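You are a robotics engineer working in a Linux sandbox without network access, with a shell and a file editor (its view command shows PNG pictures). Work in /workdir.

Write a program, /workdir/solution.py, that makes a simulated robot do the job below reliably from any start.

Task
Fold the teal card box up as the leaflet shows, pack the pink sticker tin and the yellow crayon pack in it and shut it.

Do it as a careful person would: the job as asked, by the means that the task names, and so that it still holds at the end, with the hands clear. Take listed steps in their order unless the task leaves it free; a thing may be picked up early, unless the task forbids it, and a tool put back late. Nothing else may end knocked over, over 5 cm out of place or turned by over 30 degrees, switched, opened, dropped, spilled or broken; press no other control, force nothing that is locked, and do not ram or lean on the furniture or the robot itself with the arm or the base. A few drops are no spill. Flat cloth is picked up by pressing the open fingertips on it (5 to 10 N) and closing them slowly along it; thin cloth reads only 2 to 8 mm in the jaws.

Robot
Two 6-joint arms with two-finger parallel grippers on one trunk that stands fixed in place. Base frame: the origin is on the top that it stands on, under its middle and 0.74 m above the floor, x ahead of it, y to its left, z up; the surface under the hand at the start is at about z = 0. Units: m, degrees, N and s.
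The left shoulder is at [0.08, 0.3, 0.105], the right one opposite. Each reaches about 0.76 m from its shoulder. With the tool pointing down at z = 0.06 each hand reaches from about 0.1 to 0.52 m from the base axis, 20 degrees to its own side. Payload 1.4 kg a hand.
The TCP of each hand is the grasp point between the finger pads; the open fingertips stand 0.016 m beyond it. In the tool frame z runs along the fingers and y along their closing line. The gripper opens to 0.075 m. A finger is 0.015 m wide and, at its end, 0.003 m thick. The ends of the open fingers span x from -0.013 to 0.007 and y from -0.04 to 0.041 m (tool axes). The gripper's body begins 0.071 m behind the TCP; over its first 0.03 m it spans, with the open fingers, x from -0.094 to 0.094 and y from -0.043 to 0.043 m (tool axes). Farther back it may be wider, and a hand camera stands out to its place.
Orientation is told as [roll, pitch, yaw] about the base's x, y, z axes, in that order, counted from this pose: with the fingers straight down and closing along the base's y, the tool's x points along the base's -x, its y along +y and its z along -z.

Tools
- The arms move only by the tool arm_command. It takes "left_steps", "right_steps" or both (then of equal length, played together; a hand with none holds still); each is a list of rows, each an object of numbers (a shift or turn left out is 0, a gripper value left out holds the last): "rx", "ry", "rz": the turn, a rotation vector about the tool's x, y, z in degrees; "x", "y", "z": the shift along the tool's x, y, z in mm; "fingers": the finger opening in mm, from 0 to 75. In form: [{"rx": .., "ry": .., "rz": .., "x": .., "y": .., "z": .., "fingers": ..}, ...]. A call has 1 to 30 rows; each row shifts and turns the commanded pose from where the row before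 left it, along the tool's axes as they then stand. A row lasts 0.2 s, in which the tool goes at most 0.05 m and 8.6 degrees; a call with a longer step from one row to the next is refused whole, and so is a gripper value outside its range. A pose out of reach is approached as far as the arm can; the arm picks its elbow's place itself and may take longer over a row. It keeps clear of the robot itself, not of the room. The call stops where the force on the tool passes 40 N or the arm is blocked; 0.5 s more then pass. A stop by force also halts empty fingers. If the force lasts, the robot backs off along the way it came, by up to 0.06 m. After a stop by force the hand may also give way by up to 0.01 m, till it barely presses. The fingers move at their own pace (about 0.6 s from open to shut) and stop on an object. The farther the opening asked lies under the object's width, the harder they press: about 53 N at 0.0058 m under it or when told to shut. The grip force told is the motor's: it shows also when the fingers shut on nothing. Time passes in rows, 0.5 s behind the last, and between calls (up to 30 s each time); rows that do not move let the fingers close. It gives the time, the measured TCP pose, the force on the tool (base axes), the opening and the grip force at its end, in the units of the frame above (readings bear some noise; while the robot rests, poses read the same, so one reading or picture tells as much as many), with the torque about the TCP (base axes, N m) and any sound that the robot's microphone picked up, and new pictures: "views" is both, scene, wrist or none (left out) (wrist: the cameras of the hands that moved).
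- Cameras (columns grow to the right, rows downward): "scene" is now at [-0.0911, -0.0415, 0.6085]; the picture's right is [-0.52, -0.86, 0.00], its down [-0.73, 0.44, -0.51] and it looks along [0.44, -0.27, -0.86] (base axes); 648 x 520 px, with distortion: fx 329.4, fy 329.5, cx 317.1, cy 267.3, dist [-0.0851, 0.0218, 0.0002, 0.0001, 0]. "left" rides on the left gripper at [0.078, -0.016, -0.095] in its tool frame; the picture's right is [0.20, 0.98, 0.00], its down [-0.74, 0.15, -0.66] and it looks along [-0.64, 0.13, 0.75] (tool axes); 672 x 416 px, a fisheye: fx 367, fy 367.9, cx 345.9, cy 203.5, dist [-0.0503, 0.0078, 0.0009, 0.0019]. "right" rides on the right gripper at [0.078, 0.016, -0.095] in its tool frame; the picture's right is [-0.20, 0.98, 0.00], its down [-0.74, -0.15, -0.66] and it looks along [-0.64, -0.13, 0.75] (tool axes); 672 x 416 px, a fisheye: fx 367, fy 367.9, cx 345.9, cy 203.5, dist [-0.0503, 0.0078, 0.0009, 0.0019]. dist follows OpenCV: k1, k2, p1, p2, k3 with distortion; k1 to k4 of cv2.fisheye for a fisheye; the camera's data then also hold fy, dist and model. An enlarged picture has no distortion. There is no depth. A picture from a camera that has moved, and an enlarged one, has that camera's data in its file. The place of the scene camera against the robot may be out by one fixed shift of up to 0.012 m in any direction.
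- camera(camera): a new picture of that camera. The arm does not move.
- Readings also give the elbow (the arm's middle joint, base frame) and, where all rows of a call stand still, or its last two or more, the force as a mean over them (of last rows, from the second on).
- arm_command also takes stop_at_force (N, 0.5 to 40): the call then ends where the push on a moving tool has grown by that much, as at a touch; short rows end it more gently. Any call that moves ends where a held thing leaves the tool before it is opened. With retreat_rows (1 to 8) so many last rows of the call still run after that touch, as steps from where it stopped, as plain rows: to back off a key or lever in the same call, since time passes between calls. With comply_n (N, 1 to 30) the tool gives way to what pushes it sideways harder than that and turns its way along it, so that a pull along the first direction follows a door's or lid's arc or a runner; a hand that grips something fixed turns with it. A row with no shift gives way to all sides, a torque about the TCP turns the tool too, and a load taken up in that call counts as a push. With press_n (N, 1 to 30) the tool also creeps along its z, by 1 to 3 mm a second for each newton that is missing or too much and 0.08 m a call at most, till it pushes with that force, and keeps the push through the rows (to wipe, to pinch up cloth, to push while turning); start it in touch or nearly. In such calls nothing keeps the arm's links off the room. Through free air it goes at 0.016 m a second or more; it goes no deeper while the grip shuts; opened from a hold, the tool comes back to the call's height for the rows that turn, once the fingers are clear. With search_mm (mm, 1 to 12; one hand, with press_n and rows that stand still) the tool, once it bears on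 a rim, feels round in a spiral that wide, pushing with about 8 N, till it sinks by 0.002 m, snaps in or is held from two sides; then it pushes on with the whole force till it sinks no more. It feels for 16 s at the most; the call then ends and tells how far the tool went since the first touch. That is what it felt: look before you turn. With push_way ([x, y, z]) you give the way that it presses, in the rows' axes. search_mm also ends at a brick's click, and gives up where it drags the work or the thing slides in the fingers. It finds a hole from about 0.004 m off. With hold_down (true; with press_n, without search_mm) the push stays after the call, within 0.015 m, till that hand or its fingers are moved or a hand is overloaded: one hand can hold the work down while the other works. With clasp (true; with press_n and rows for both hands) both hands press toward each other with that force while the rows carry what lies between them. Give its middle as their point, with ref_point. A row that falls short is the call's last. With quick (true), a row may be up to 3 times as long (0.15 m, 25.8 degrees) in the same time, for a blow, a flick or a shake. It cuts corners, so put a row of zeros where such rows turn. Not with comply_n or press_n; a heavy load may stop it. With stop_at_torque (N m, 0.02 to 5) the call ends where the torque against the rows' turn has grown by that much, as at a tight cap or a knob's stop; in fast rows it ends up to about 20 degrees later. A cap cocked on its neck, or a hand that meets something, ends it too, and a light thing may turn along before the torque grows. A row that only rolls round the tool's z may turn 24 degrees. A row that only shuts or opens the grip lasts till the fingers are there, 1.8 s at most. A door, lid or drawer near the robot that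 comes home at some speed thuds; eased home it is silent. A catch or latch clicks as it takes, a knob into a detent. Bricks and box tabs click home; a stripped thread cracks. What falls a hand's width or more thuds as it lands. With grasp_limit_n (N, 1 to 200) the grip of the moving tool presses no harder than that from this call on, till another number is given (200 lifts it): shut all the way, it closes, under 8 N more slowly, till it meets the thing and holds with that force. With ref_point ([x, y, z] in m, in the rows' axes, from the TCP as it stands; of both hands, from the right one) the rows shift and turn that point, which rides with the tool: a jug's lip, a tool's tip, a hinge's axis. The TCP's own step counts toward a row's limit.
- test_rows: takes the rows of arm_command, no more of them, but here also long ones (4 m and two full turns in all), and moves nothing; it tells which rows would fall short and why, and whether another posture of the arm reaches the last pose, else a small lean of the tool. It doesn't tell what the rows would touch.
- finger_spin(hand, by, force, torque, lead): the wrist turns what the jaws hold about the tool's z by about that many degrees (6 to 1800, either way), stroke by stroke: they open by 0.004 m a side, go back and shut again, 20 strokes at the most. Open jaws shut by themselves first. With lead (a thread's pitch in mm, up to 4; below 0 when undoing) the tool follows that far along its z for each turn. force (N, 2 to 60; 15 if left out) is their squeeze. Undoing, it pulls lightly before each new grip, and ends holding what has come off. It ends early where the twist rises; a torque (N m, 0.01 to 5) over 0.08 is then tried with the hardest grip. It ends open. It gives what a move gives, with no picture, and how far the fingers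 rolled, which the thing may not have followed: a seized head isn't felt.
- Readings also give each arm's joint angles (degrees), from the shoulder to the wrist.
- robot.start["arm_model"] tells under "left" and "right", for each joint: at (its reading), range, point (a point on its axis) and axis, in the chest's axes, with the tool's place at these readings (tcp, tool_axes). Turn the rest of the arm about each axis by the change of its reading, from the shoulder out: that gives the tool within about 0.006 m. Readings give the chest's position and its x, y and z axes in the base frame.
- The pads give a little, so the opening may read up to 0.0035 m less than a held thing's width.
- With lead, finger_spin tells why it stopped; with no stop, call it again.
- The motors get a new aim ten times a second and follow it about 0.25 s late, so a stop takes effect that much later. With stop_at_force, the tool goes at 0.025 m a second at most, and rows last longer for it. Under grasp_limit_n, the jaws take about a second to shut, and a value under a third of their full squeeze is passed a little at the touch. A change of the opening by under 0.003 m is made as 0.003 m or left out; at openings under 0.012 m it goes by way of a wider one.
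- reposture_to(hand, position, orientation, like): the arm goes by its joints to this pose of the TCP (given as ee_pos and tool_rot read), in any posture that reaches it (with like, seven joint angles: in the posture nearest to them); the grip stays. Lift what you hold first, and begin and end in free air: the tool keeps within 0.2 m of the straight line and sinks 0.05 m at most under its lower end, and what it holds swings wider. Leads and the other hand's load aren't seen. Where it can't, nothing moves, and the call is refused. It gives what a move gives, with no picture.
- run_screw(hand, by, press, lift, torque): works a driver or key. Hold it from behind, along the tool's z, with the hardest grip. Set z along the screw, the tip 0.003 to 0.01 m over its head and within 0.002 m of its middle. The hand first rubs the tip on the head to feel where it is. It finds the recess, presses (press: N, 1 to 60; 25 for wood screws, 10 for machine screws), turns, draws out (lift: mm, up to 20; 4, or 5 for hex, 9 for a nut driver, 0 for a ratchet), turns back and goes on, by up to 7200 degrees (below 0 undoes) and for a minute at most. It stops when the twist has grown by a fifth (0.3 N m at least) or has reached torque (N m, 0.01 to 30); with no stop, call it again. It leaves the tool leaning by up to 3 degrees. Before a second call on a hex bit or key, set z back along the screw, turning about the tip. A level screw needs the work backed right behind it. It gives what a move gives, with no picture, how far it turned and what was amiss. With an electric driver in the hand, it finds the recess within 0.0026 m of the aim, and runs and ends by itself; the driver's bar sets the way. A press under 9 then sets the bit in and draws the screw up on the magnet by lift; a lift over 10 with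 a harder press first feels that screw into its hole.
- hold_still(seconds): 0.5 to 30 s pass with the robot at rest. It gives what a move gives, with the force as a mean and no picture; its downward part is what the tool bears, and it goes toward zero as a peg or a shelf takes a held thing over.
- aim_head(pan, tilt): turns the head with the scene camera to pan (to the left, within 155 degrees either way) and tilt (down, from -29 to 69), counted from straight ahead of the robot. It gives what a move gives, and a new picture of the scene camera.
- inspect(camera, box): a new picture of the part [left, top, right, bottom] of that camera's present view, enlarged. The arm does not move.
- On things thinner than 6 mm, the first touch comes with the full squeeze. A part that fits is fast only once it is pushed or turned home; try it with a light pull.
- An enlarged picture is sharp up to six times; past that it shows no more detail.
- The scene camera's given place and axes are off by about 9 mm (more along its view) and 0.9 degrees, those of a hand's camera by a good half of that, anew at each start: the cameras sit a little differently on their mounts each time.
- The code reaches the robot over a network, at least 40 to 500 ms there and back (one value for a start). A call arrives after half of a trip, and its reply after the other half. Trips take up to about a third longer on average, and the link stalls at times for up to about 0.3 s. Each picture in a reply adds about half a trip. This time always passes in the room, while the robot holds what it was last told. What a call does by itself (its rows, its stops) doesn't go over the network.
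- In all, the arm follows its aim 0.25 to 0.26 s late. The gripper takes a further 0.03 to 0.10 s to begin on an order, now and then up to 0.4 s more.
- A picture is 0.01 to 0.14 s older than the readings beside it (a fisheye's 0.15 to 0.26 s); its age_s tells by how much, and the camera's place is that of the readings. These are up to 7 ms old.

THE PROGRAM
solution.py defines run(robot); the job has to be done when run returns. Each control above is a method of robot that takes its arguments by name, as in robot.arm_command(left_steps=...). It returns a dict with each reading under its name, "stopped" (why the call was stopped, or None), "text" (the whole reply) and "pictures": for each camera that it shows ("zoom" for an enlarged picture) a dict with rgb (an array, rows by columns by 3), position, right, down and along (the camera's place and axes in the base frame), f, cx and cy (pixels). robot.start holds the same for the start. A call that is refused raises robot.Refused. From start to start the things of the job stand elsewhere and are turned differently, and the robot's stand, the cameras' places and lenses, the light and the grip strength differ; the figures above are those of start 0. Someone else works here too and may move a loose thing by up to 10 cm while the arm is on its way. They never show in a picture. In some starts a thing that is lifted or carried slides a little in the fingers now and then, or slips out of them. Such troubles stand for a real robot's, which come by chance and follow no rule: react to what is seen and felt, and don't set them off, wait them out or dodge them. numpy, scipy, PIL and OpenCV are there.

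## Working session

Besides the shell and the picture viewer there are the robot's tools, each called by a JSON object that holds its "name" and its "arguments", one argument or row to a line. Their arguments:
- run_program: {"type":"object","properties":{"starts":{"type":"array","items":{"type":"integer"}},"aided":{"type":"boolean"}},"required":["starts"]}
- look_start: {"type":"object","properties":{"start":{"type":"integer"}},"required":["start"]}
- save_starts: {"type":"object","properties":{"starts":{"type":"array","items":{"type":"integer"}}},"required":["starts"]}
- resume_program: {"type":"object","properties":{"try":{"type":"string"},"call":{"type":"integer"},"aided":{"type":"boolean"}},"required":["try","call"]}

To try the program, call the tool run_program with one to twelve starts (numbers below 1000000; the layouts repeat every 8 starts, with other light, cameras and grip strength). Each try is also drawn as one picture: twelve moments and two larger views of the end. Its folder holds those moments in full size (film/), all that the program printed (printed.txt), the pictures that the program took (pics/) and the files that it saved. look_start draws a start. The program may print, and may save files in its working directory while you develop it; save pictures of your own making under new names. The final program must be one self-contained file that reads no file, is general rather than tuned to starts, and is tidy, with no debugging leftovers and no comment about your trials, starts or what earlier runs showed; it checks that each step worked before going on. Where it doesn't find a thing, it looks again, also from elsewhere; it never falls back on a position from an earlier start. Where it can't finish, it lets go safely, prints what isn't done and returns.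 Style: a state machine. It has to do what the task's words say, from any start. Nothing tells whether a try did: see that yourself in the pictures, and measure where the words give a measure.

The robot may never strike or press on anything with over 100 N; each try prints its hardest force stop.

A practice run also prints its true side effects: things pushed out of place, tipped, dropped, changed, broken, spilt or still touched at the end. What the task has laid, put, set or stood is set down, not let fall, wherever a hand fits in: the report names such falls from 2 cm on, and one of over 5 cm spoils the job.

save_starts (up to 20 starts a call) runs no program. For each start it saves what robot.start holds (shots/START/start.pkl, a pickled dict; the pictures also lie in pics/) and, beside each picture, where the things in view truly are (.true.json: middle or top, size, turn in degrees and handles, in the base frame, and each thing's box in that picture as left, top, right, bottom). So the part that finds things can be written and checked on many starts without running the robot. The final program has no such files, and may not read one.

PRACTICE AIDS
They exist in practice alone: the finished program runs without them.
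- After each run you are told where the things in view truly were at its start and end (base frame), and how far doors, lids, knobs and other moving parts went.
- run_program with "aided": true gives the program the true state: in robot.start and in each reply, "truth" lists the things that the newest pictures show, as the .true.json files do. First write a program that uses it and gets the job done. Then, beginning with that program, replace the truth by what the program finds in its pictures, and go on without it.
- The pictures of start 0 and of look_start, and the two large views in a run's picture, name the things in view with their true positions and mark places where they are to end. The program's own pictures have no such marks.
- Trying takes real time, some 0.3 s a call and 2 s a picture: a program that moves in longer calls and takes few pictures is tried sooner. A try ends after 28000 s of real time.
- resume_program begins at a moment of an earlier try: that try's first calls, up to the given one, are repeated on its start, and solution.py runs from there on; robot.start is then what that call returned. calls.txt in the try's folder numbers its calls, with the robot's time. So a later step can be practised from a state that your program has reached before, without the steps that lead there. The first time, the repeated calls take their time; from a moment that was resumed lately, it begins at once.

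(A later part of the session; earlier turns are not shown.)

```bash
cd /workdir && cat src/f_job.py dev/truth.py
```

```text
# ---------------------------------------------------------------- the job

PARKINGS = np.array([[turn, *fold, 0, 0] for turn in range(-40, 91, 10) for fold in ((-10, 95, 80), (-35, 112, 82))], float)


class Bench:
    """The two arms at work on the box, with what is known of it and of the things around it."""

    def __init__(self, rig):
        self.rig, self.eyes = rig, Eyes(rig)
        self.box, self.leaflet, self.table, self.items = None, None, None, {}
        self.working, self.moved, self.moves, self.tries = None, [], 0, {}

    @property
    def around(self):
        blocks = [(self.leaflet @ SHEET @ shift(0, 40, 150), np.array([213.0, 43, 152])),
                  (self.leaflet @ shift(0, 50, 125), np.array([213.0, 50, 125])),
                  (self.table @ shift(TABLE[0] + 100), np.array([100.0, 2000, 2000])),
                  (self.table @ shift(0, TABLE[1] + 100), np.array([2000.0, 100, 2000]))]
        return Room(blocks + [(place @ shift(z=ITEMS[name][2] / 2), ITEMS[name] / 2) for name, place in self.items.items()],
                    self.rig.offsets)

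    def room(self):
        return self.around.including(self.box.blocks())

    def survey(self):
        """Find the blank, the leaflet and the table, which stands in a corner of the room, before an arm moves."""
        views = [self.eyes.scene(pan) for pan in (None, 70, -40, 0)]
        for view in views:
            fit = find_blank(view)
            if fit.share > 0.75 and fit.count > 120:
                error = inverse(view.pose) @ fit.pose
                break
        else:
            raise Hitch("the blank is not in view")
        for view in views:
            view.pose = view.pose @ error
        self.box, self.leaflet = fit.box, next((place for view in views if (place := find_leaflet(view, fit.box)) is not None), None)
        if self.leaflet is None:
            raise Hitch("the leaflet is not in view")
        self.table = find_table(views, self.box, self.leaflet)

    def parking(self, arm, sights):
        """A folded posture near the arm's present one, out of the other arm's way, that leaves the head its view of the sights."""
        options, eye = PARKINGS * [1 if arm.hand == "left" else -1, 1, 1, 1, 1, 1], self.eyes.whole.pose[:3, 3]
        aside = np.linalg.norm(cross(balls(arm.hand, options, WIDE)[:, :, None] - eye, unit(sights - eye)), axis=-1)
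        hidden = (aside < BALL_RADII[:, None] + 8).any(1).mean(1)
        return options[(150 * hidden + 0.1 * np.abs(options - arm.joints())[:, :3].max(1) + 0.3 * np.maximum(20 - PARKINGS[:, 0], 0)
                        - 2 * np.minimum(self.room().clearance(arm.hand, options, WIDE), 35)).argmin()]

    def park(self, *arms, sights=None):
        """Take the arms out of the head's view of the box, above all of its raised parts."""
        if sights is None:
            wanted = np.isin(RIM_PANEL, [NAMES.index(name) for name in raised(self.box)])
            points = on_panels(panel_frames(self.box), RIM_PANEL, np.c_[RIM_POINT, 0 * RIM_PANEL])
            sights = np.vstack([points[::12], points[wanted][::4]])
        self.eyes.forget()
        for arm in arms or self.rig.arms.values():
            arm.travel(self.parking(arm, sights), self.room())

    def lookouts(self, arm, spots, count, room_needed):
        """Joint angles, unlike each other, from which the hand's camera looks at one of these spots of the box."""
        poses = np.array([self.box.place @ shift(*spot) @ spin("z", turn) @ spin("x", lean) @ spin("y", tilt) @ shift(-100, 0, 125) @ DOWN
                          for spot in spots for turn in range(0, 360, 20) for lean in (-18, 0, 18) for tilt in (-10, 12, 30)])
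        joints, other = joints_for(arm.hand, poses), arm.other()
        room = self.room().including([], self.around.covers(other.hand, other.joints(), other.gap())[0])
        joints = joints[room.joint_room(arm.hand, joints) > 5]
        clear = room.clearance(arm.hand, joints, WIDE) if len(joints) else np.zeros(0)
        joints, chosen = joints[clear > room_needed], []
        while len(chosen) < min(count, len(joints)):
            away = [np.linalg.norm((joints - taken) * [1, 1, 1, 1, 1, 0.4], axis=-1) for taken in chosen]
            chosen.append(joints[np.min(away, 0).argmax() if away else np.linalg.norm(joints - np.median(joints, 0), axis=-1).argmin()])
        return chosen

    def calibrate(self):
        """Show the flat blank to all three cameras, and so find their mounts' errors and those of the arms' readings."""
        self.park()
        self.eyes.scene()
        rough, view = self.box.place, self.eyes.close_up(self.corners())
        fit, shots = Fit(view, place_box(view, self.box, (120, 120, 30)), 30, (1.0, 12)), []
        if fit.share < 0.75:
            raise Hitch("the blank is not where it was seen")
        self.box, head_pose, put_right = fit.box, fit.pose, HOME
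        for hand, arm in self.rig.arms.items():
            views = []
            for joints in self.lookouts(arm, [(0, v, 0) for v in (-60, 50, 160)], 5, 40):
                arm.travel(joints, self.room(), WIDE)
                views.append(self.eyes.wrist(arm))
                fit = max((Fit(views[-1], self.box.changed(shift(dx, dy) @ put_right @ self.box.place), camera=(2.5, 20), reaches=FAR)
                           for dx in (-25, 0, 25) for dy in (-25, 0, 25)), key=Fit.merit)
                if fit.share < 0.85: P("shot", hand, joints, fit.count, round(fit.share, 2))
                if fit.count > 60 and fit.share > 0.75:
                    shots.append((hand, arm.joints() - arm.offsets, self.box.place @ inverse(fit.box.place) @ fit.pose))
                    put_right = self.eyes.solve(shots)
            if sum(shot[0] == hand for shot in shots) < 3:
                raise Hitch(f"the {hand} hand's camera does not see the blank")
            self.eyes.set_mount(hand, views)
            self.park(arm)
        put_right = self.eyes.solve(shots)
        self.eyes.head_error = self.eyes.head_error @ inverse(view.pose) @ put_right @ head_pose
        self.box = self.box.changed(put_right @ self.box.place)
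        self.leaflet, self.table = (self.box.place @ inverse(rough) @ place for place in (self.leaflet, self.table))
        leaflet = find_leaflet(self.eyes.scene(), self.box)
        self.eyes.leaflet = self.leaflet = self.leaflet if leaflet is None else leaflet

    def corners(self, box=None):
        return np.vstack(list((box or self.box).corners().values()))

    def register(self, arm, needed=True):
        self.eyes.register(arm, self.box, needed)

    def look(self):
        """Find the box's place and folds anew."""
        self.park()
        moved = self.moved
        view = self.eyes.close_up(self.corners())
        fit = follow(view, self.box, moved, 15)
        if fit.share < 0.75:
            view = self.eyes.scene()
            view = self.eyes.close_up(self.corners(box := place_box(view, self.box, (135, 135, 48))))
            fit = follow(view, box, moved, 15)
        self.box = fit.box
        compare(self.box, "look %d %.2f" % (fit.count, fit.share))

    def perform(self, stroke, after):
        """Do a stroke where the box lies, then look at the result; after: the box as it is expected then."""
        score, hand, settings, holds = stroke.best(self.box.place, self.around, WORKABLE)
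        P("--", type(stroke).__name__, getattr(stroke, "name", ""), round(score, 1), hand, settings if np.ndim(settings) < 2 else "", [carry(inverse(self.box.place) @ hold, [0, 0, TIP]) for hold in holds or ()], "call", self.rig.calls)
        if hand is None:
            raise Hitch("no hand can reach")
        self.working = arm = self.rig.arms[hand]
        self.moved = [name for name in CREASES if after.folds[name] != self.box.folds[name]]
        stroke.do(self, arm, settings, holds)
        if holds:
            stroke.holds[-1].leave(arm.other())
        self.box = after
        self.park(*([arm.other(), arm] if holds else [arm]))
        self.look()

    def let_go(self):
        """Ease the hands off, open them and draw them back from wherever they are, the helping one last."""
        low = [arm for arm in self.rig.arms.values() if arm.pose()[2, 3] < 125]
        low.sort(key=lambda arm: arm is not self.working)
        for arm in low:
            with contextlib.suppress(Hitch):
                arm.move([arm.pose()])
                arm.stay(3, None if arm.gap() < 1 else min(arm.gap() + 25, WIDE), grasp_limit_n=200)
        for draw, arm in itertools.product((Arm.back_off, Arm.rise, Arm.rise), low):
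            if arm.pose()[2, 3] < 110:
                with contextlib.suppress(Hitch):
                    draw(arm, 125 - arm.pose()[2, 3])

    def room_for_box(self, places):
        """Least distance of the card, at any of these places, from the things around it and from the table's edges."""
        rim = np.vstack([np.linspace(a, b, int(np.linalg.norm(b - a) / 20) + 2)
                         for corners in self.box.changed(HOME).corners().values() for a, b in zip(corners, np.roll(corners, 1, 0))])
        points = np.vstack([carry(place, rim) for place in places])
        return min(self.around.distance(points).min(), (TABLE - np.abs(carry(inverse(self.table), points)[:, :2])).min() + 20)

    def better_place(self, strokes):
        """A stroke that moves the box to where the hands can do these strokes better, or None."""
        def score(place, least):
            result = np.inf
            for stroke in strokes:
                result = min(result, stroke.best(place, self.around, least)[0])
                if result <= least:
                    break
            return result

        start = self.box.place
        best, move = score(start, -300), None
        if best >= GOOD_ENOUGH - 5 * self.moves:
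            return None
        walls = [wall for wall in ("right side", "left side") if 65 < self.box.folds[wall] < 110]
        x, y, yaw = unplanar(start)
        turns = range(-90, 91, 15) if walls else [0]
        changes = sorted(itertools.product(range(-140, 141, 20), range(-280, 281, 40), turns), key=lambda change: effort(*change))
        need = min(14.0, self.room_for_box([start]) - 1)
        for dx, dy, turn in changes:
            cost, goal = 2 + effort(dx, dy, turn), planar(x + dx, y + dy, yaw + turn)
            if best + cost > 17:
                break
            if not (140 < x + dx < 360 and abs(y + dy) < 260) or self.room_for_box([goal]) < 14:
                continue
            value = min(score(goal, best + cost), 17.0)
            if value > best + cost and self.room_for_box(glide(start, goal, 7)) >= need:
                stroke = Carry(self.box, goal, walls) if walls else Drag(self.box, goal)
                if stroke.best(start, self.around, 0.0)[1]:
                    best, move = value - cost, stroke
        P("MOVE", move and unplanar(move.goal), round(best, 1))
        return move

    def work(self, stroke, folds, then=()):
        """Do the stroke, which is to leave these folds; but move the box instead if it, or those after it, need that."""
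        move = self.better_place([*then, stroke]) if self.moves < 4 else None
        self.moves = self.moves + 1 if move else 0
        if move:
            self.perform(move, self.box.changed(move.goal))
        else:
            self.count(f"{type(stroke).__name__} {list(folds)}", 6)
            self.perform(stroke, self.box.changed(folds=folds))

    def count(self, what, most):
        self.tries[what] = self.tries.get(what, 0) + 1
        if self.tries[what] > most:
            raise Stuck(f"{what} failed {most} times")


def effort(dx, dy, turn):
    return math.hypot(dx, dy) * 0.02 + abs(turn) * 0.04


SIDES = ("right side", "left side")
EARS = ("right back ear", "left back ear", "right front ear", "left front ear")
LID_PARTS = ("right lid wing", "left lid wing", "lid flap")
FRONT = RollInnerWall.CHAIN


class Job(Bench):
    """The state machine: each state does one stroke, looks at the result, and names the next state."""

    def first_short(self, names, angle):
        return next((name for name in names if self.box.folds[name] < angle), None)

    def lay_over(self, name, places, shape, force, spots, folds, touched=()):
        """Lift a flat panel's edge, or fold over a panel whose edge is up."""
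        if self.box.edge_height(name) > 8:
            self.work(FoldOver(self.box, name, places, shape, force, spots, touched), folds)
        else:
            lifted = {name: self.box.folds[name] + 10}
            self.work(LiftEdge(self.box, name, places), lifted,
                      [FoldOver(self.box.changed(folds=lifted), name, places, shape, force, spots, touched)])

    def fold_sides(self):
        name = self.first_short(SIDES, 80)
        if name is None:
            return self.turn_ears
        way = 1 if name == SIDES[0] else -1
        spots = [(-way * u, v, cost) for u in (0, 50) for v, cost in ((-170, 10), (-110, 6), (-60, 0), (60, 0), (110, 6), (170, 10))]
        ears = family(name)[1:]
        self.lay_over(name, (-30, -15, 0, 15, 30), {name: [168]}, 24, spots, {name: 86} | dict.fromkeys(ears, -35), ears)
        return self.fold_sides

    def turn_ears(self):
        name = self.first_short(EARS, 76)
        if name is None:
            return self.raise_front_wall
        lifted = self.box.edge_height("inner wall") > 8
        if name in EARS[2:] and not lifted:
            self.work(LiftEdge(self.box, "inner wall", (-40, -20, 0, 20, 40)), {"inner wall": 10})
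            return self.turn_ears
        spots = [(u, v, cost) for u in (-50, 0, 50)
                 for v, cost in ((-170, 3), (-110, 1), (-40, 0), (40, 0), (110, 1), (170, 3), (240, 4))[int(lifted):]]
        stroke = TurnEar(self.box, name, 160, spots)
        if self.box.folds[name] < 35 and stroke.best(self.box.place, self.around, GOOD_ENOUGH)[1] is None:
            stroke = TurnEar(self.box, name, self.box.folds[name] + 110, spots)
        self.work(stroke, {name: sprung(stroke.far)})
        return self.turn_ears

    def raise_front_wall(self):
        if self.box.folds["front wall"] > 30:
            return self.roll_inner_wall
        spots = [(u, v, cost) for u in (-45, -20, 0, 20, 45) for v, cost in ((20, 0), (40, 0), (55, 1))]
        self.lay_over("inner wall", (-20, 0, 20), dict(zip(FRONT, ([35, 88], [10, 9], [22, 21]))), 0, spots, dict(zip(FRONT, (43, 1, 12))))
        return self.raise_front_wall

    def roll_inner_wall(self):
        if self.box.folds["front wall"] > 84 and sum(self.box.folds[name] for name in FRONT) > 255:
            self.box = self.box.changed(folds=dict.fromkeys(FRONT, 90))
            return self.crease_lid_parts
        self.work(RollInnerWall(self.box), dict.fromkeys(FRONT + SIDES + EARS[2:], 90))
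        return self.roll_inner_wall

    def crease_lid_parts(self):
        name = self.first_short(LID_PARTS, 84)
        if name is None:
            return None
        way = {"right lid wing": 1, "left lid wing": -1, "lid flap": 0}[name]
        if way:
            places = [-way * x for x in (5, 18, 30)]
            spots = [(-way * u, v, cost) for u in (0, 35, 60) for v, cost in ((180, 1), (220, 0), (260, 0))]
        else:
            places = (-30, 0, 30)
            spots = [(u, v, abs(u) * 0.02 + cost) for u in (-45, 0, 45) for v, cost in ((175, 1), (190, 0), (205, 1))]
        self.lay_over(name, places, {name: [168]}, 10, spots, {name: 90})
        return self.crease_lid_parts

np.set_printoptions(precision=1,suppress=True,linewidth=170)
import pickle, time, traceback
OFF={'left':np.array([1.52,0.82,0.05,2.93,0.81,1.5]),'right':np.array([0.27,0.7,-0.1,0.26,-1.92,-1.97])}
TXT=open('out.txt','w')
def P(*a): print(*a,file=TXT,flush=True)
GAUGE=[np.eye(4)]; TRUTH={}; LAST={}; SNAPS=[]
FRESH=set()
def note(r):
    if r.get('pictures'): FRESH.clear(); FRESH.update(t['name'] for t in r.get('truth') or [])
    for t in r.get('truth') or []: TRUTH[t['name']]=t
    for k,v in r.items():
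        if 'sound' in k or 'hear' in k or 'micro' in k: P('SOUND',k,v)
_ask=Rig.ask
def ask(s,c,**k):
    r=_ask(s,c,**k); note(r)
    if r.get('stopped') and 'left the tool' not in r['stopped']:
        P('STOPPED call',s.calls+1,r['stopped'],{a:v for a,v in r.items() if any(w in a for w in('joint','ft_force','ee_pos'))})
    if r.get('pictures'): SNAPS.append((r['pictures'],{a:v for a,v in s.reply.items() if a not in('pictures','truth','text','arm_model')},dict(TRUTH)))
    return r
Rig.ask=ask
def true_box():
    t=TRUTH['teal card box']; x,y=np.array(t['centre'][:2])*1000; yaw=t['yaw']
    for n in('lid','back wall'):
        u=TRUTH.get('teal card box '+n)
        if u and 'axis' in u and abs(TRUTH.get('teal card box back wall',{}).get('now',0))<3:
            d=np.array(u['centre'][:2])*1000-[x,y]; y2=math.degrees(math.atan2(-d[0],d[1]))
            if abs(y2-yaw)<0.8: yaw=y2; break
    return Box(planar(x,y,yaw),{n:TRUTH['teal card box '+n]['now'] for n in PANELS if 'teal card box '+n in TRUTH})
def true_things():
    t=TRUTH.get('card box leaflet',dict(centre=[0.515,-0.027,0.133],yaw=-98)); L=planar(t['centre'][0]*1000,t['centre'][1]*1000,t['yaw'])
    out=[(L@shift(0,-96,0)@spin('x',-22)@shift(0,60,143),np.array([210,60,143.]))]
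    for n in('pink sticker tin','yellow crayon pack'):
        if n in TRUTH:
            t=TRUTH[n]; out.append((shift(*np.array(t['centre'])*1000)@spin('z',t['yaw']),np.array(t['size'])*500))
    return out
def show(arm,tag='',frame=None):
    if 'teal card box' not in TRUTH or QUIET[0]: return
    h=arm.hand; r=arm.rig.reply; b=TRUTH['teal card box']; F=inverse(GAUGE[0]@true_box().place if frame is None else frame); N=arm.pose(); A=arm.aim()
    P('  ',tag,h[0],'tip',carry(F@N,[0,0,TIP]),'lag',F[:3,:3]@(carry(N,[0,0,TIP])-carry(A,[0,0,TIP])),'F',F[:3,:3]@r[h+'_ft_force'],'gap %.1f'%arm.gap(),'box',*[int(1000*c) for c in b['centre'][:2]],'%.0f'%b['yaw'],b['tilt'],
        ' '.join('%s=%.0f'%(''.join(w[0] for w in n[14:].split()),t['now']) for n,t in TRUTH.items() if 'now' in t and abs(t['now'])>1.5 and (tag=='SET' or abs(t['now']-LAST.get(n,0))>1.5)))
    if tag=='SET': LAST.update({n:t['now'] for n,t in TRUTH.items() if 'now' in t})
def zoom(rig,pt,w=70):
    c=rig.ask('camera',camera='scene')['pictures']['scene']; d=np.array(pt)/1000-c['position']
    a,e=(d@c['right'])/(d@c['along']),(d@c['down'])/(d@c['along']); k=c['dist']; r2=a*a+e*e; q=1+k[0]*r2+k[1]*r2*r2
    u=np.clip(c['cx']+c['f']*a*q,w,648-w); v=np.clip(c['cy']+c['f']*e*q,w*.8,520-w*.8)
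    rig.ask('inspect',camera='scene',box=[int(u-w),int(v-w*.8),int(u+w),int(v+w*.8)])
def compare(box,tag=''):
    if 'teal card box' not in TRUTH: return
    t=true_box(); GAUGE[0]=box.place@inverse(t.place); ab=lambda n:''.join(w[0] for w in n.split())
    P('  ',tag,'at',unplanar(t.place).round(0),'err',unplanar(box.place)-unplanar(t.place),' '.join('%s%+.0f'%(ab(n),box.folds[n]-t.folds[n]) for n in CREASES if 'teal card box '+n in FRESH and abs(box.folds[n]-t.folds[n])>2.5),'|',
      ' '.join('%s=%.0f'%(ab(n),t.folds[n]) for n in CREASES if abs(t.folds[n]-LAST.get('teal card box '+n,0))>2.5),'| STATE',CALLS[0])
    LAST.update({n:t['now'] for n,t in TRUTH.items() if 'now' in t})
_ask2=Rig.ask
def ask2(s,c,**k):
    r=_ask2(s,c,**k); s.calls+=1; CALLS[0]=s.calls; return r
Rig.ask=ask2; Rig.calls=0
STATE=None; CALLS=[0]; QUIET=[0]
def state(b,tag=''):
    d=dict(head=b.eyes.head_error,mounts=b.eyes.mounts,offsets=b.eyes.offsets,box=(b.box.place,b.box.folds),leaflet=b.leaflet,table=b.table,items=b.items,extra=getattr(b,'extra',None),calls=b.rig.calls)
    pickle.dump(d,open('state_%d.pkl'%b.rig.calls,'wb'))
_look=Bench.look
def look(b,*a,**k): _look(b,*a,**k); state(b)
Bench.look=look
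def begin(robot):
    rig=Rig(robot); b=Job(rig); note(robot.start)
    if STATE:
        import base64; d=pickle.loads(base64.b64decode(STATE)); e=b.eyes; e.head_error,e.mounts,e.offsets=d['head'],d['mounts'],d['offsets']; e.forget()
        b.box=Box(*d['box']); b.leaflet,b.table,b.items=d['leaflet'],d['table'] if 'table' in d else planar(310,-60,1),d['items']; e.leaflet=b.leaflet; rig.calls=d.get('calls',100); e.scene(); compare(b.box)
    else:
        b.survey(); compare(b.box); b.calibrate(); P(*b.eyes.debug); compare(b.box)
        t=TRUTH.get('card box leaflet'); P('leaflet',unplanar(b.leaflet),t and (t['centre'],t['yaw']),'table',unplanar(b.table))
        for n in ITEMS:
            r=find_item(b.eyes.whole,n); t=TRUTH.get(n); P(n,r and (unplanar(r[0]),r[1]),t and (t['centre'],t['yaw']))
            if r: b.items[n]=r[0]
        state(b)
    return b
def run(robot):
    try: main(begin(robot))
    except Exception: P(traceback.format_exc())
    pickle.dump(SNAPS,open('snaps.pkl','wb'))
SLOW=[0,None]
_play=Arm.play
def play(s,poses,gaps=None,**k):
    n=SLOW[0]
    if not n or len(poses)<=n or 'press_n' in k or SLOW[1]: return _play(s,poses,gaps,**k)
    for i in range(0,len(poses),n):
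        _play(s,poses[i:i+n],gaps if np.ndim(gaps)==0 else gaps[i:i+n],**k); show(s,'  .%d'%i)
Arm.play=play
_travel=Arm.travel
def travel(s,*a,**k):
    SLOW[1]='travel'
    try: _travel(s,*a,**k)
    finally: SLOW[1]=None
Arm.travel=travel
def fine(b,tag):
    r=b.rig.reply
    P(tag,' '.join('%s=%.1f'%(''.join(w[0] for w in n[14:].split()),t['now']) for n,t in TRUTH.items() if 'now' in t and abs(t['now'])>1.5),'FL',r['left_ft_force'],'FR',r['right_ft_force'],'gap %.1f %.1f'%(r['left_finger_gap']*1e3,r['right_finger_gap']*1e3),[l for l in r['text'].split('\n') if 'ound' in l or 'click' in l])

def machine(b,st,stop=None):
    n=0
    while st and st.__name__!=stop:
        try: st=st()
        except Hitch as h:
            P('HITCH',st.__name__,h); n+=1
            if n>4 or st.__name__=='roll_inner_wall': b.let_go(); b.look(); return
            b.let_go(); b.look()
```

```bash
cd /workdir && cat src/c_sight.py
```

```text
# ---------------------------------------------------------------- pictures

TEAL_LEVEL, BLUR, FACING = 0.15, 0.8, 9.0


def disc(size):
    return cv2.getStructuringElement(cv2.MORPH_ELLIPSE, (size, size))


class View:
    """A picture and its camera, whose pose has the picture's right, its down and the line of sight as axes."""

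    def __init__(self, picture):
        self.pose = shift(*np.array(picture["position"]) * 1000)
        self.pose[:3, :3] = Rotation.from_matrix(np.c_[picture["right"], picture["down"], picture["along"]]).as_matrix()
        self.focal = np.array([picture["f"], picture.get("fy", picture["f"])])
        self.centre = np.array([picture["cx"], picture["cy"]])
        self.lens, self.fisheye = picture.get("dist", np.zeros(5)), picture.get("model") == "fisheye"
        self.colours = cv2.GaussianBlur(picture["rgb"].astype(np.float32), (0, 0), 0.8)
        self.size = np.array(self.colours.shape[1::-1])
        red, cool = self.colours[..., 0], self.colours[..., 1:].min(-1)
        self.teal = (cool - red) / (cool + red + 12)
        self.light = self.colours.mean(-1)
        bright = np.percentile(self.light, 85)
        dark = (self.light < 0.42 * bright) & (self.teal < TEAL_LEVEL)
        self.dark = cv2.morphologyEx(dark.astype(np.uint8), cv2.MORPH_OPEN, disc(7)) > 0
        self.blind, self.leaflet = self.dark.copy(), np.zeros_like(self.dark)

    def hide(self, centres, radii):
        """Disregard what lies behind these balls."""
        mask = self.blind.astype(np.uint8)
        for centre, radius in zip(centres, radii):
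            way = centre - self.pose[:3, 3]
            if unit(way) @ self.pose[:3, 2] > 0.2 and np.linalg.norm(way) > 1.3 * radius:
                aside = unit(cross(way, self.pose[:3, 0]))
                turns = np.linspace(0, 2 * np.pi, 12)[:, None]
                ring = centre + radius * (aside * np.cos(turns) + cross(unit(way), aside) * np.sin(turns))
                cv2.fillPoly(mask, [self.pixels(ring).astype(np.int32)], 1)
        self.blind = mask > 0

    def covered(self, points):
        """The mask of the hull of those points that lie before the camera."""
        points, mask = points[unit(points - self.pose[:3, 3]) @ self.pose[:3, 2] > 0.2], np.zeros(self.blind.shape, np.uint8)
        return (cv2.fillPoly(mask, [cv2.convexHull(self.pixels(points).astype(np.int32))], 1) if len(points) else mask) > 0

    def evidence(self, mask, unknown=False):
        """A function of points: 1 where the mask holds, -1 where it doesn't, 0 where that can't be seen."""
        layer = cv2.GaussianBlur(np.where(mask, 1, np.where(self.blind, 0, -1)).astype(np.float32) * ~np.asarray(unknown), (0, 0), 1.5)
        return lambda points: self.sample(layer, self.pixels(points))

    def pixels(self, points, pose=None):
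        x, y, z = np.moveaxis(carry(inverse(self.pose if pose is None else pose), points), -1, 0)
        radius, k = np.hypot(x, y) + 1e-9, self.lens
        angle = np.minimum(np.arctan2(radius, z), 1.4 if self.fisheye else 1.15)
        r = angle if self.fisheye else np.tan(angle)
        r = r * np.polyval([k[3], k[2], k[1], k[0], 1] if self.fisheye else [k[4], k[1], k[0], 1], r * r)
        return np.stack([x, y], -1) * (r / radius)[..., None] * self.focal + self.centre

    def rays(self, pixels):
        """Directions in the base frame."""
        flat = (np.asarray(pixels, float) - self.centre) / self.focal
        angles = np.linspace(0, 1.4 if self.fisheye else 1.15, 500)
        table = self.pixels(np.c_[np.sin(angles), 0 * angles, np.cos(angles)], np.eye(4))[:, 0]
        angle = np.interp(np.linalg.norm(flat, axis=-1), (table - self.centre[0]) / self.focal[0], angles)[..., None]
        return np.concatenate([unit(flat) * np.sin(angle), np.cos(angle)], -1) @ self.pose[:3, :3].T

    def on_level(self, pixels, height=0.0):
        rays = self.rays(pixels)
        return self.pose[:3, 3] + rays * ((height - self.pose[2, 3]) / np.minimum(rays[..., 2:], -1e-3))

    def shows(self, pixels, margin=2):
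        return ((pixels >= margin) & (pixels <= self.size - 1 - margin)).all(-1)

    def sample(self, layer, pixels, outside=False):
        column, row = np.moveaxis(np.clip(np.rint(pixels), 0, self.size - 1).astype(int), -1, 0)
        return np.where(self.shows(pixels), layer[row, column], outside)

    def border(self, score, level):
        """Points where the score falls through the level, and the directions in which it does; none beside the robot."""
        slope = np.stack([cv2.Sobel(cv2.GaussianBlur(score, (0, 0), 1.0), cv2.CV_32F, *order) for order in ((1, 0), (0, 1))], -1)
        points = []
        for step in (1, 0), (0, 1):
            here, there = score[:-1, :-1] - level, score[step[1]:, step[0]:][:self.size[1] - 1, :self.size[0] - 1] - level
            row, column = np.nonzero((here * there < 0) & (np.abs(slope[:-1, :-1, step[1]]) >= np.abs(slope[:-1, :-1, step[0]])))
            points.append(np.c_[column, row] + np.outer(here[row, column] / (here - there)[row, column], step))
        points = np.vstack(points)
        column, row = np.rint(points).astype(int).T
        outward = -unit(slope[row, column])
        kept = ~self.beside_dark(points, outward)
        return points[kept], outward[kept]

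    def beside_dark(self, pixels, outward):
        return self.sample(self.dark, pixels + 3 * outward, True) & self.sample(self.dark, pixels + 12 * outward, True)

    def card_border(self):
        points, outward = self.border(self.teal, TEAL_LEVEL)
        points = points + BLUR * outward
        return points, cKDTree(np.c_[points, FACING * outward])

    def nearest(self, pixels, outward):
        """For each point of a foreseen rim, the nearest point of the card's border that faces the same way, and how far off."""
        points, tree = self.card_border
        if not len(points):
            return pixels, np.full(len(pixels), 99.0)
        found = points[tree.query(np.c_[pixels, FACING * outward])[1]]
        distance = np.linalg.norm(found - pixels, axis=-1)
        return found, distance


# ---------------------------------------------------------------- the box in a picture

def along_outline(outline, spacing):
    """Points along an outline and the outward normals there."""
    points, normals = [], []
    for a, b in zip(outline, np.roll(outline, -1, 0)):
        count, normal = int(np.linalg.norm(b - a) / spacing), unit(np.array([b[1] - a[1], a[0] - b[0]]))
        points += [a + (b - a) * (i + 0.5) / count for i in range(count)]
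        normals += [normal * np.sign(cv2.contourArea(outline.astype(np.float32), True))] * count
    return np.array(points), np.array(normals)


def half_planes(outline):
    hull = ConvexHull(outline).equations
    return np.vstack([hull, np.tile(hull[0], (8 - len(hull), 1))])


NAMES = list(PANELS)
RIMS = [along_outline(OUTLINE[name], 4.5) for name in NAMES]
RIM_PANEL = np.repeat(np.arange(len(NAMES)), [len(points) for points, _ in RIMS])
RIM_POINT, RIM_NORMAL = (np.vstack(part) for part in zip(*RIMS))
SLOTS = [(way * x, -74.6, CARD) for x in range(34, 68, 4) for way in (1, -1)]
HALF_PLANES = np.array([half_planes(OUTLINE[name]) for name in NAMES])


def panel_frames(box):
    return np.array(list(box.frames().values()))


def on_panels(frames, panels, local):
    return np.einsum("nij,nj->ni", frames[panels, :3, :3], local) + frames[panels, :3, 3]


def first_hit(frames, eye, points, own):
    """How far behind each point its line of sight first meets a panel other than its own."""
    local_eye = np.einsum("pji,pj->pi", frames[:, :3, :3], eye - frames[:, :3, 3])
    way = (points - eye) @ frames[:, :3, :3]
    part = (np.sign(local_eye[:, 2:]) * CARD / 2 - local_eye[:, 2:]) / (way[..., 2] + 1e-9)
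    met = local_eye[:, None, :2] + part[..., None] * way[..., :2]
    inside = ((met @ HALF_PLANES[..., :2].swapaxes(1, 2) + HALF_PLANES[:, None, :, 2]).max(-1) < 0) & (part > 0)
    inside[own, np.arange(len(points))] = False
    return (np.where(inside, part, np.inf).min(0) - 1) * np.linalg.norm(points - eye, axis=-1)


def is_cut():
    """Which rim points lie on a cut edge, not on a crease."""
    frames = panel_frames(Box(np.eye(4)))
    beyond = on_panels(frames, RIM_PANEL, np.c_[RIM_POINT + 1.6 * RIM_NORMAL, np.zeros(len(RIM_POINT))])
    return np.isinf(first_hit(frames, 1e5 * UP, beyond, RIM_PANEL))


RIM_IS_CUT = is_cut()


class Rim:
    """The points of the box's rim at which this view should pass from teal to something else.

    A cut edge shows the card's pale core, so it gives two such lines where there is card behind it.
    """

    def __init__(self, view, box, pose=None, among=NAMES):
        pose = view.pose if pose is None else pose
        frames, eye = panel_frames(box), pose[:3, 3]
        chosen = np.isin(RIM_PANEL, [NAMES.index(name) for name in among])
        panels, normals = RIM_PANEL[chosen], RIM_NORMAL[chosen]
        face = np.sign(dot(eye - frames[:, :3, 3], frames[:, :3, 2]))[panels]
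        local = np.c_[RIM_POINT[chosen], face * CARD / 2]
        points = on_panels(frames, panels, local)
        out = on_panels(frames, panels, local + np.c_[normals, 0 * face]) - points
        sight, grain = unit(eye - points), np.linalg.norm(eye - points, axis=-1) / view.focal[0]
        along = cross(out, frames[panels, :3, 2])
        across = unit(cross(sight, along))
        across *= np.sign(dot(across, out))[:, None]
        core = np.maximum(-CARD * face * dot(across, frames[panels, :3, 2]), 0)
        deeper, inside, beyond = (first_hit(frames, eye, points + across * aside[:, None], panels)
                                  for aside in (-6 * grain, -2 * grain, core + 2.5 * grain))
        core_shows = RIM_IS_CUT[chosen] & (core > 1.6 * grain) & (beyond > 2.5) & (inside > -1.5)
        near = (core_shows | np.isinf(beyond)) & (inside > -1.5) & ((dot(across, out) > 0.13) | (np.isfinite(inside) & np.isfinite(deeper)))
        far = core_shows & np.isfinite(beyond)
        pixels = view.pixels(points, pose)
        tangent = view.pixels(points + along, pose) - pixels
        outward = unit(tangent[:, ::-1] * [1, -1])
        outward *= np.sign(dot(outward, view.pixels(points + across, pose) - pixels))[:, None]
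        long_enough = np.linalg.norm(tangent, axis=-1) * grain > 0.25
        near, far = near & long_enough, far & long_enough
        panels, local, outward = np.r_[panels[near], panels[far]], np.r_[local[near], local[far] * [1, 1, -1]], np.r_[outward[near], -outward[far]]
        pixels = view.pixels(on_panels(frames, panels, local), pose)
        slots = view.pixels(carry(box.place, SLOTS), pose)
        on_slot = np.linalg.norm(pixels[:, None] - slots, axis=-1).min(1) * grain.mean() < 5
        on_drawing = view.sample(view.leaflet, pixels) & (view.sample(view.teal, pixels + 4 * outward) > TEAL_LEVEL)
        kept = view.shows(pixels, 5) & ~(view.sample(view.blind, pixels - 4 * outward) | view.beside_dark(pixels, outward) | on_slot | on_drawing)
        self.panels, self.local, self.pixels, self.outward = panels[kept], local[kept], pixels[kept], outward[kept]
        self.found, self.distance = view.nearest(self.pixels, self.outward)

    def share(self, names=NAMES, within=2.5):
        """How many of these panels' points are in view, and which share of them is borne out."""
        mine = np.isin(self.panels, [NAMES.index(name) for name in names])
        return mine.sum(), (self.distance[mine] < within).sum() / max(mine.sum(), 1)


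def least_squares(errors, values, spreads, rounds=3):
    """Values that make errors(values) small, with the given spreads about zero; and their covariance."""
    prior = np.diag(1 / np.asarray(spreads, float) ** 2)
    for _ in range(rounds):
        now = errors(values)
        slopes = np.stack([errors(values + 0.01 * step) - now for step in np.eye(len(values))], 1) / 0.01
        weighted = slopes.T / (1 + (now / 1.5) ** 2)
        covariance = np.linalg.inv(weighted @ slopes + prior)
        values = values - covariance @ (weighted @ now + prior @ values)
    return values, covariance


def align(view, model, spreads, reaches, among=NAMES):
    """Fit the values of model(values) -> (box, camera pose) to the picture, looking ever less far for each rim point."""
    values = np.zeros(len(spreads))
    for reach in reaches:
        rim = Rim(view, *model(values), among)
        near = rim.distance < reach

        def errors(trial):
            box, pose = model(trial)
            pixels = view.pixels(on_panels(panel_frames(box), rim.panels[near], rim.local[near]), pose)
            return dot(pixels - rim.found[near], rim.outward[near]) / max(0.25 * reach, 1.0)

        values, covariance = least_squares(errors, values, spreads, 2)
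    return values, covariance, Rim(view, *model(values))


# ---------------------------------------------------------------- finding things

def best_place(evidence, points, weights, middle, reach, step):
    """The place within reach of middle (x, y, yaw) at which the weighted points agree best with the evidence,
    and that agreement, from -1 to 1."""
    middle, reach, step = (np.array(values, float) for values in (middle, reach, step))
    for _ in range(4):
        xs, ys, yaws = (m + s * np.arange(-(r // s), r // s + 1) for m, r, s in zip(middle, reach, step))
        grid = np.array([(x, y, 0) for x in xs for y in ys])
        scores = np.array([evidence(carry(spin("z", yaw), points) + grid[:, None]) @ weights for yaw in yaws])
        turn, spot = np.unravel_index(scores.argmax(), scores.shape)
        middle, reach, step = np.r_[grid[spot, :2], yaws[turn]], np.minimum(reach, 1.3 * step), step / 2.5
    return planar(*middle), scores.max() / np.abs(weights).sum()


NEAR, FAR = (24, 16, 11, 8, 6, 4, 3), (60, 45, 30, 20, 14, 10, 7, 5, 4, 3)


class Fit:
    """The box and the camera's pose, fitted to a picture. Each spread tells how far a value may stray; 0 holds it."""

    def __init__(self, view, box, place=0, camera=(0, 0), folds=None, reaches=NEAR):
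        folds = folds or {}
        spreads = np.r_[place, place, 0.4 * place, np.repeat(camera, 3), list(folds.values())]

        def model(free):
            values = np.zeros(len(spreads))
            values[spreads > 0] = free
            angles = {name: box.folds[name] + change for name, change in zip(folds, values[9:])}
            return box.changed(box.place @ planar(*values[:3]), angles), view.pose @ twist(values[3:9])

        free, covariance, self.rim = align(view, model, spreads[spreads > 0], reaches)
        self.box, self.pose = model(free)
        self.doubts = dict(zip(folds, np.sqrt(np.diag(covariance))[len(free) - len(folds):]))
        self.count, self.share = self.rim.share()

    def merit(self):
        return self.count * (self.share - 0.4)


def place_box(view, box, reach, step=(15, 15, 6)):
    """The box at the place near its own where most of its card falls on teal."""
    inset = np.vstack([on_panels(panel_frames(box.changed(HOME)), RIM_PANEL, np.c_[RIM_POINT - depth * RIM_NORMAL, 0 * RIM_PANEL])
                       [RIM_IS_CUT][start::8] for start, depth in ((0, 5), (4, 22))])
    evidence = view.evidence(cv2.morphologyEx((view.teal > 0.2).astype(np.uint8), cv2.MORPH_CLOSE, disc(5)) > 0)
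    return box.changed(best_place(evidence, inset, np.ones(len(inset)), unplanar(box.place), reach, step)[0])


def find_blank(view):
    """The flat blank, wherever it lies, and the camera's pose that goes with it."""
    return max((Fit(view, place_box(view, Box(planar(220, 0, yaw)), (150, 330, 24)), 30, (1.0, 12)) for yaw in range(0, 360, 45)),
               key=Fit.merit)


def family(name):
    """A panel and those that hang on it."""
    return [name] + [member for child in NAMES if PANELS[child][0] == name for member in family(child)]


def bent(name, angle):
    """Creases' angles that turn a panel so far; the narrow wall top takes its part of the inner wall's turn."""
    if name != "inner wall":
        return {name: angle}
    top = np.interp(angle, [0, 30, 107, 180], [0, 3, 35, 90])
    return {"wall top": top, name: angle - top}


def scan_fold(view, box, name):
    """The box with this crease at the angle that the picture bears out best."""
    def merit(trial):
        rim = Rim(view, trial, among=family(name))
        mine = rim.panels == NAMES.index(name)
        fitting = np.clip(1.6 - rim.distance / 3, 0, 1) - 0.45
        unforeseen = abs(sum(trial.folds.values()) - sum(box.folds.values()))
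        return fitting[mine].sum() + np.maximum(fitting[~mine], 0).sum() * 0.7 - 0.03 * unforeseen

    angles = np.arange(-66 if name.endswith("ear") else -6, 184 if name == "inner wall" else 122, 2.5)
    return max([box] + [box.changed(folds=bent(name, angle)) for angle in angles], key=merit)


CREASES = [name for name in NAMES if name != "base"]


def raised(box):
    return [name for name in CREASES if abs(box.folds[name]) > 4]


def follow(view, box, moved, place=0, camera=(0, 0)):
    """Fit the box to a picture, with the creases in moved and any that don't agree with it sought anew."""
    fit = Fit(view, box, place, camera)
    given, doubted = view.pose, set(moved)
    for _ in range(2):
        box, view.pose = fit.box, fit.pose
        for name in CREASES:
            count, share = Rim(view, box, among=[name]).share(within=3.5)
            if name != "wall top" and (name in moved or count > 5 and share < 0.6):
                box = scan_fold(view, box, name)
                doubted |= set(bent(name, 0))
        moved = ()
        fit = Fit(view, box, place, camera, dict.fromkeys(raised(box), 2.0) | dict.fromkeys(doubted, 8.0), (7, 5, 4, 3))
    view.pose = given
    return fit


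SHEET = shift(0, -96, 0) @ spin("x", -26)
SHEET_CORNERS = carry(SHEET, [(u, 0, w) for u in (-215, 215) for w in (0, 300)])
SHEET_RIM = carry(SHEET, [(u, 0, w) for u in range(-180, 181, 30) for w in (10, 130, 260)])
DRAWINGS = [(u, w) for u in (-147, -50, 48, 151) for w in (142, 230)] + [(u + aside, 52) for u in (-100, 101) for aside in (-22, 22)]
MARGINS = ([(u, w) for u in (-200, -98, 0, 100, 202) for w in (120, 185, 280)] + [(u, 52) for u in (-185, -25, 0, 35, 170)]
           + [(u, w) for u in (-147, -50, 48, 151) for w in (98, 187)])
LOW_DRAWINGS = ([(-151, 59), (-111, 91), (-48, 67), (-49, 45), (-86, 17), (-150, 43)], [(64, 16), (138, 16), (138, 84), (64, 84)])


def find_leaflet(view, box):
    """The leaflet's place, by its drawings, or None."""
    evidence = view.evidence(view.teal > table_tint(view, box) + 0.13, view.covered(np.vstack(list(box.corners().values()))))
    spots = [(u, w + up) for u, w in DRAWINGS for up in (-12, 12)] + MARGINS
    weights = np.repeat([1.0, -0.7], [2 * len(DRAWINGS), len(MARGINS)])
    place, score = best_place(evidence, carry(SHEET, np.insert(spots, 1, 0, 1)), weights, (480, 0, -90), (200, 450, 60), (18, 18, 6))
    if score < 0.4:
        return None
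    rim, outward = map(np.vstack, zip(*(along_outline(np.array(drawing, float), 8) for drawing in LOW_DRAWINGS)))
    spots, weights = np.vstack([spots, rim - 3 * outward, rim + 3 * outward]), np.r_[weights, np.repeat([0.5, -0.5], len(rim))]
    return best_place(evidence, carry(SHEET, np.insert(spots, 1, 0, 1)), weights, unplanar(place), (18, 18, 6), (3, 3, 1))[0]


def table_tint(view, box):
    """The teal score of the table top beside the box."""
    pixels = view.pixels(carry(box.place, [(u, v, 0) for u in (-165, 165) for v in range(-200, 340, 10)]))
    tints = view.sample(view.teal, pixels)[~view.sample(view.blind, pixels, True)]
    return np.percentile(tints, 35) if len(tints) else -0.08


TABLE = np.array([360.0, 645.0])


def find_table(views, box, leaflet):
    """The table's middle, with x pointing to the wall behind the leaflet; it is warmer in colour than walls and floor."""
    tint, span = table_tint(views[0], box), np.arange(-1600, 1600, 8)
    cells = np.stack(np.meshgrid(span, span, [0], indexing="ij"), -1)[:, :, 0]
    seen = sum(view.evidence(np.abs(cv2.GaussianBlur(view.teal, (0, 0), 1.5) - tint) < 0.028,
                             view.blind | view.covered(carry(leaflet, SHEET_CORNERS)) | (view.teal > 0.1))(cells) for view in views)
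    rim, outward = along_outline(np.array(mirrored([TABLE * [1, -1], TABLE])), 40)
    aside = np.array([-60, -20, 20, 60])
    spots = np.insert((rim + aside[:, None, None] * outward).reshape(-1, 2), 2, 0, 1)
    return best_place(lambda points: seen[tuple(np.moveaxis(np.searchsorted(span[:-1], points[..., :2] - 4), -1, 0))], spots,
                      np.repeat(-np.sign(aside), len(rim)), (300, 0, unplanar(leaflet)[2] + 90), (240, 540, 32), (30, 30, 4))[0]


ITEMS = {"pink sticker tin": np.array([85.0, 54.0, 17.0]), "yellow crayon pack": np.array([100.0, 50.0, 16.0])}


def find_item(view, name, floor=0.0):
    """The place of the item, by its colour and outline, and by how many mm the outline misses; None if it is not in view."""
    red, green, blue = np.moveaxis(view.colours / (view.colours.sum(-1, keepdims=True) + 30), -1, 0)
    own = (red + blue - 2 * green > 0.06) & (red > green) if name.startswith("pink") else (red + green - 2 * blue > 0.24) & (red > green - 0.02)
    size, found = ITEMS[name], []
    top = along_outline(np.array(mirrored([(size[0] / 2, -size[1] / 2), size[:2] / 2])), 2)[0]
    body = np.vstack([np.c_[top, np.full(len(top), floor + z)] for z in (0, size[2])])
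    ways = np.array([(np.cos(turn), np.sin(turn)) for turn in np.radians(np.arange(0, 360, 10))]).T
    own = cv2.morphologyEx(cv2.morphologyEx(own.astype(np.uint8), cv2.MORPH_CLOSE, disc(5)), cv2.MORPH_OPEN, disc(5))
    for blob in cv2.findContours(own, cv2.RETR_EXTERNAL, cv2.CHAIN_APPROX_NONE)[0]:
        outline = view.on_level(blob[:, 0], floor + size[2])
        (x, y), (length, width), yaw = cv2.minAreaRect(outline[:, :2].astype(np.float32))
        if not 0.3 < length * width / (size[0] * size[1]) < 2.2 or math.hypot(x, y) > 780 or x < -80:
            continue
        guess, extent = planar(x, y, yaw + 90 * (width > length)), (blob[:, 0] @ ways).max(0) + 0.5

        def errors(values):
            return (view.pixels(carry(guess @ planar(*values), body)) @ ways).max(0) - extent

        values = least_squares(errors, np.zeros(3), [20, 20, 15], 8)[0]
        grain = np.linalg.norm(outline[0] - view.pose[:3, 3]) / view.focal[0]
        found.append((guess @ planar(*values), np.sqrt(np.mean(errors(values) ** 2)) * grain))
    return min(found, key=lambda fit: fit[1], default=None)


# ---------------------------------------------------------------- the eyes

FINGERTIPS = np.array([[5.0, -39.0, TIP], [5.0, 39.0, TIP]])


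def find_fingertips(views, mount):
    """Pixels of the open fingers' tips: whatever passes behind them, they stay dark in all of the views."""
    light, tips = np.max([view.colours[..., 1] / np.percentile(view.light, 85) for view in views], 0), []
    for column, row in views[0].pixels(FINGERTIPS, mount).astype(int):
        patch = cv2.resize(light[row - 45:row + 60, column - 45:column + 45], None, fx=4, fy=4, interpolation=cv2.INTER_CUBIC)
        level = np.percentile(patch[-80:], 12) * 0.5 + np.percentile(patch[:80], 3) * 0.5
        _, labels, sizes, _ = cv2.connectedComponentsWithStats((patch < level).astype(np.uint8))
        rows, columns = np.nonzero(labels == 1 + sizes[1:, cv2.CC_STAT_AREA].argmax())
        tips.append((np.array([columns[rows < rows.min() + 12].mean(), rows.min()]) - 1.5) / 4 + [column - 45, row - 45])
    return np.array(tips)


class Eyes:
    """The three cameras, and what has been found out about their mounts and about the arms' readings."""

    def __init__(self, rig):
        self.rig, self.whole, self.head_error, self.leaflet = rig, None, HOME, None
        self.mounts, self.offsets = {}, {hand: np.zeros(6) for hand in HANDS}

    def hide_arms(self, view, own=None):
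        for arm in self.rig.arms.values():
            first = HAND_COUNT if arm is own else 0
            view.hide(balls(arm.hand, arm.joints()[None], arm.gap())[0, first:], BALL_RADII[first:] + 3)
        if self.leaflet is not None:
            view.leaflet = view.covered(carry(self.leaflet, SHEET_RIM))
        return view

    def from_head(self, picture):
        view = View(picture)
        view.pose = view.pose @ self.head_error
        return self.hide_arms(view)

    def scene(self, pan=None, tilt=62):
        """The head's whole view; with a pan, after turning it."""
        reply = self.rig.ask("camera", camera="scene") if pan is None else self.rig.ask("aim_head", pan=pan, tilt=tilt)
        self.whole = self.from_head(reply["pictures"]["scene"])
        return self.whole

    def close_up(self, points):
        """The head's view of these points, enlarged."""
        pixels = self.whole.pixels(points)
        low, high = np.clip(pixels.min(0) - 16, 0, self.whole.size - 60), np.clip(pixels.max(0) + 16, 60, self.whole.size)
        return self.from_head(self.rig.ask("inspect", camera="scene", box=[int(v) for v in (*low, *high)])["pictures"]["zoom"])

    def wrist(self, arm):
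        """The hand's view, once it has come to rest."""
        view = View(arm.stay(2, views="wrist")["pictures"][arm.hand])
        view.pose = arm.pose() @ self.mounts.setdefault(arm.hand, inverse(arm.reading()) @ view.pose)
        return self.hide_arms(view, arm)

    def set_mount(self, hand, views):
        """Find the hand's camera against its own open fingertips."""
        mount, tips = self.mounts[hand], find_fingertips(views, self.mounts[hand])

        def errors(values):
            return 2 * (views[0].pixels(FINGERTIPS, mount @ twist(values)) - tips).ravel()

        values = least_squares(errors, np.zeros(6), [0.4, 0.4, 0.4, 6, 6, 6], 8)[0]
        P("mount", hand, values[3:], errors(values))
        if np.abs(errors(values)).max() > 4 or np.abs(values).max() > 18:
            raise Hitch("the fingertips are not seen")
        self.mounts[hand] = mount @ twist(values)

    def solve(self, shots):
        """Find the joints' offsets from (hand, read joints, camera pose by the head's reckoning); gives the frame that
        puts that reckoning right."""
        def errors(values):
            offsets = dict(zip(HANDS, values[3:].reshape(2, 6)))
            return np.concatenate([untwist(inverse(pose_at(hand, joints + offsets[hand])) @ planar(*values[:3]) @ pose
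                                           @ inverse(self.mounts[hand])) / [0.6, 0.6, 0.6, 2, 2, 2] for hand, joints, pose in shots])

        values = np.zeros(15)
        for softness in 12, 4, 1:
            values = least_squares(lambda trial: errors(trial) / softness, values, [15, 15, 1.5] + [2.0] * 12)[0]
        self.offsets = dict(zip(HANDS, values[3:].reshape(2, 6)))
        self.forget()
        self.debug = ("solve", values, "rms", np.sqrt((errors(values).reshape(-1, 6) ** 2).mean(0)) * [0.6, 0.6, 0.6, 2, 2, 2])
        return planar(*values[:3])

    def forget(self):
        """Go back to the offsets that hold best everywhere."""
        for hand in HANDS:
            self.rig.offsets[hand][:] = self.offsets[hand]

    def register(self, arm, box, needed):
        """Set the arm's offsets to those that hold just here, by how its camera sees the box."""
        fit = Fit(self.wrist(arm), box, camera=(0.8, 6), folds=dict.fromkeys(raised(box), 1.5), reaches=FAR[1:])
        true = fit.pose @ inverse(self.mounts[arm.hand])
        error = true[:3, 3] - arm.pose()[:3, 3]
        if fit.count < 70 or fit.share < 0.85 or np.linalg.norm(error) > 6: P("   register", arm.hand, fit.count, round(fit.share, 2), error)
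        if fit.count < 30 and not needed:
            return
        if fit.count < 30 or fit.share < 0.65 or np.linalg.norm(error) > 22:
            raise Hitch("the box is not where it was seen")
        arm.offsets += joints_for(arm.hand, true) - arm.joints()
```

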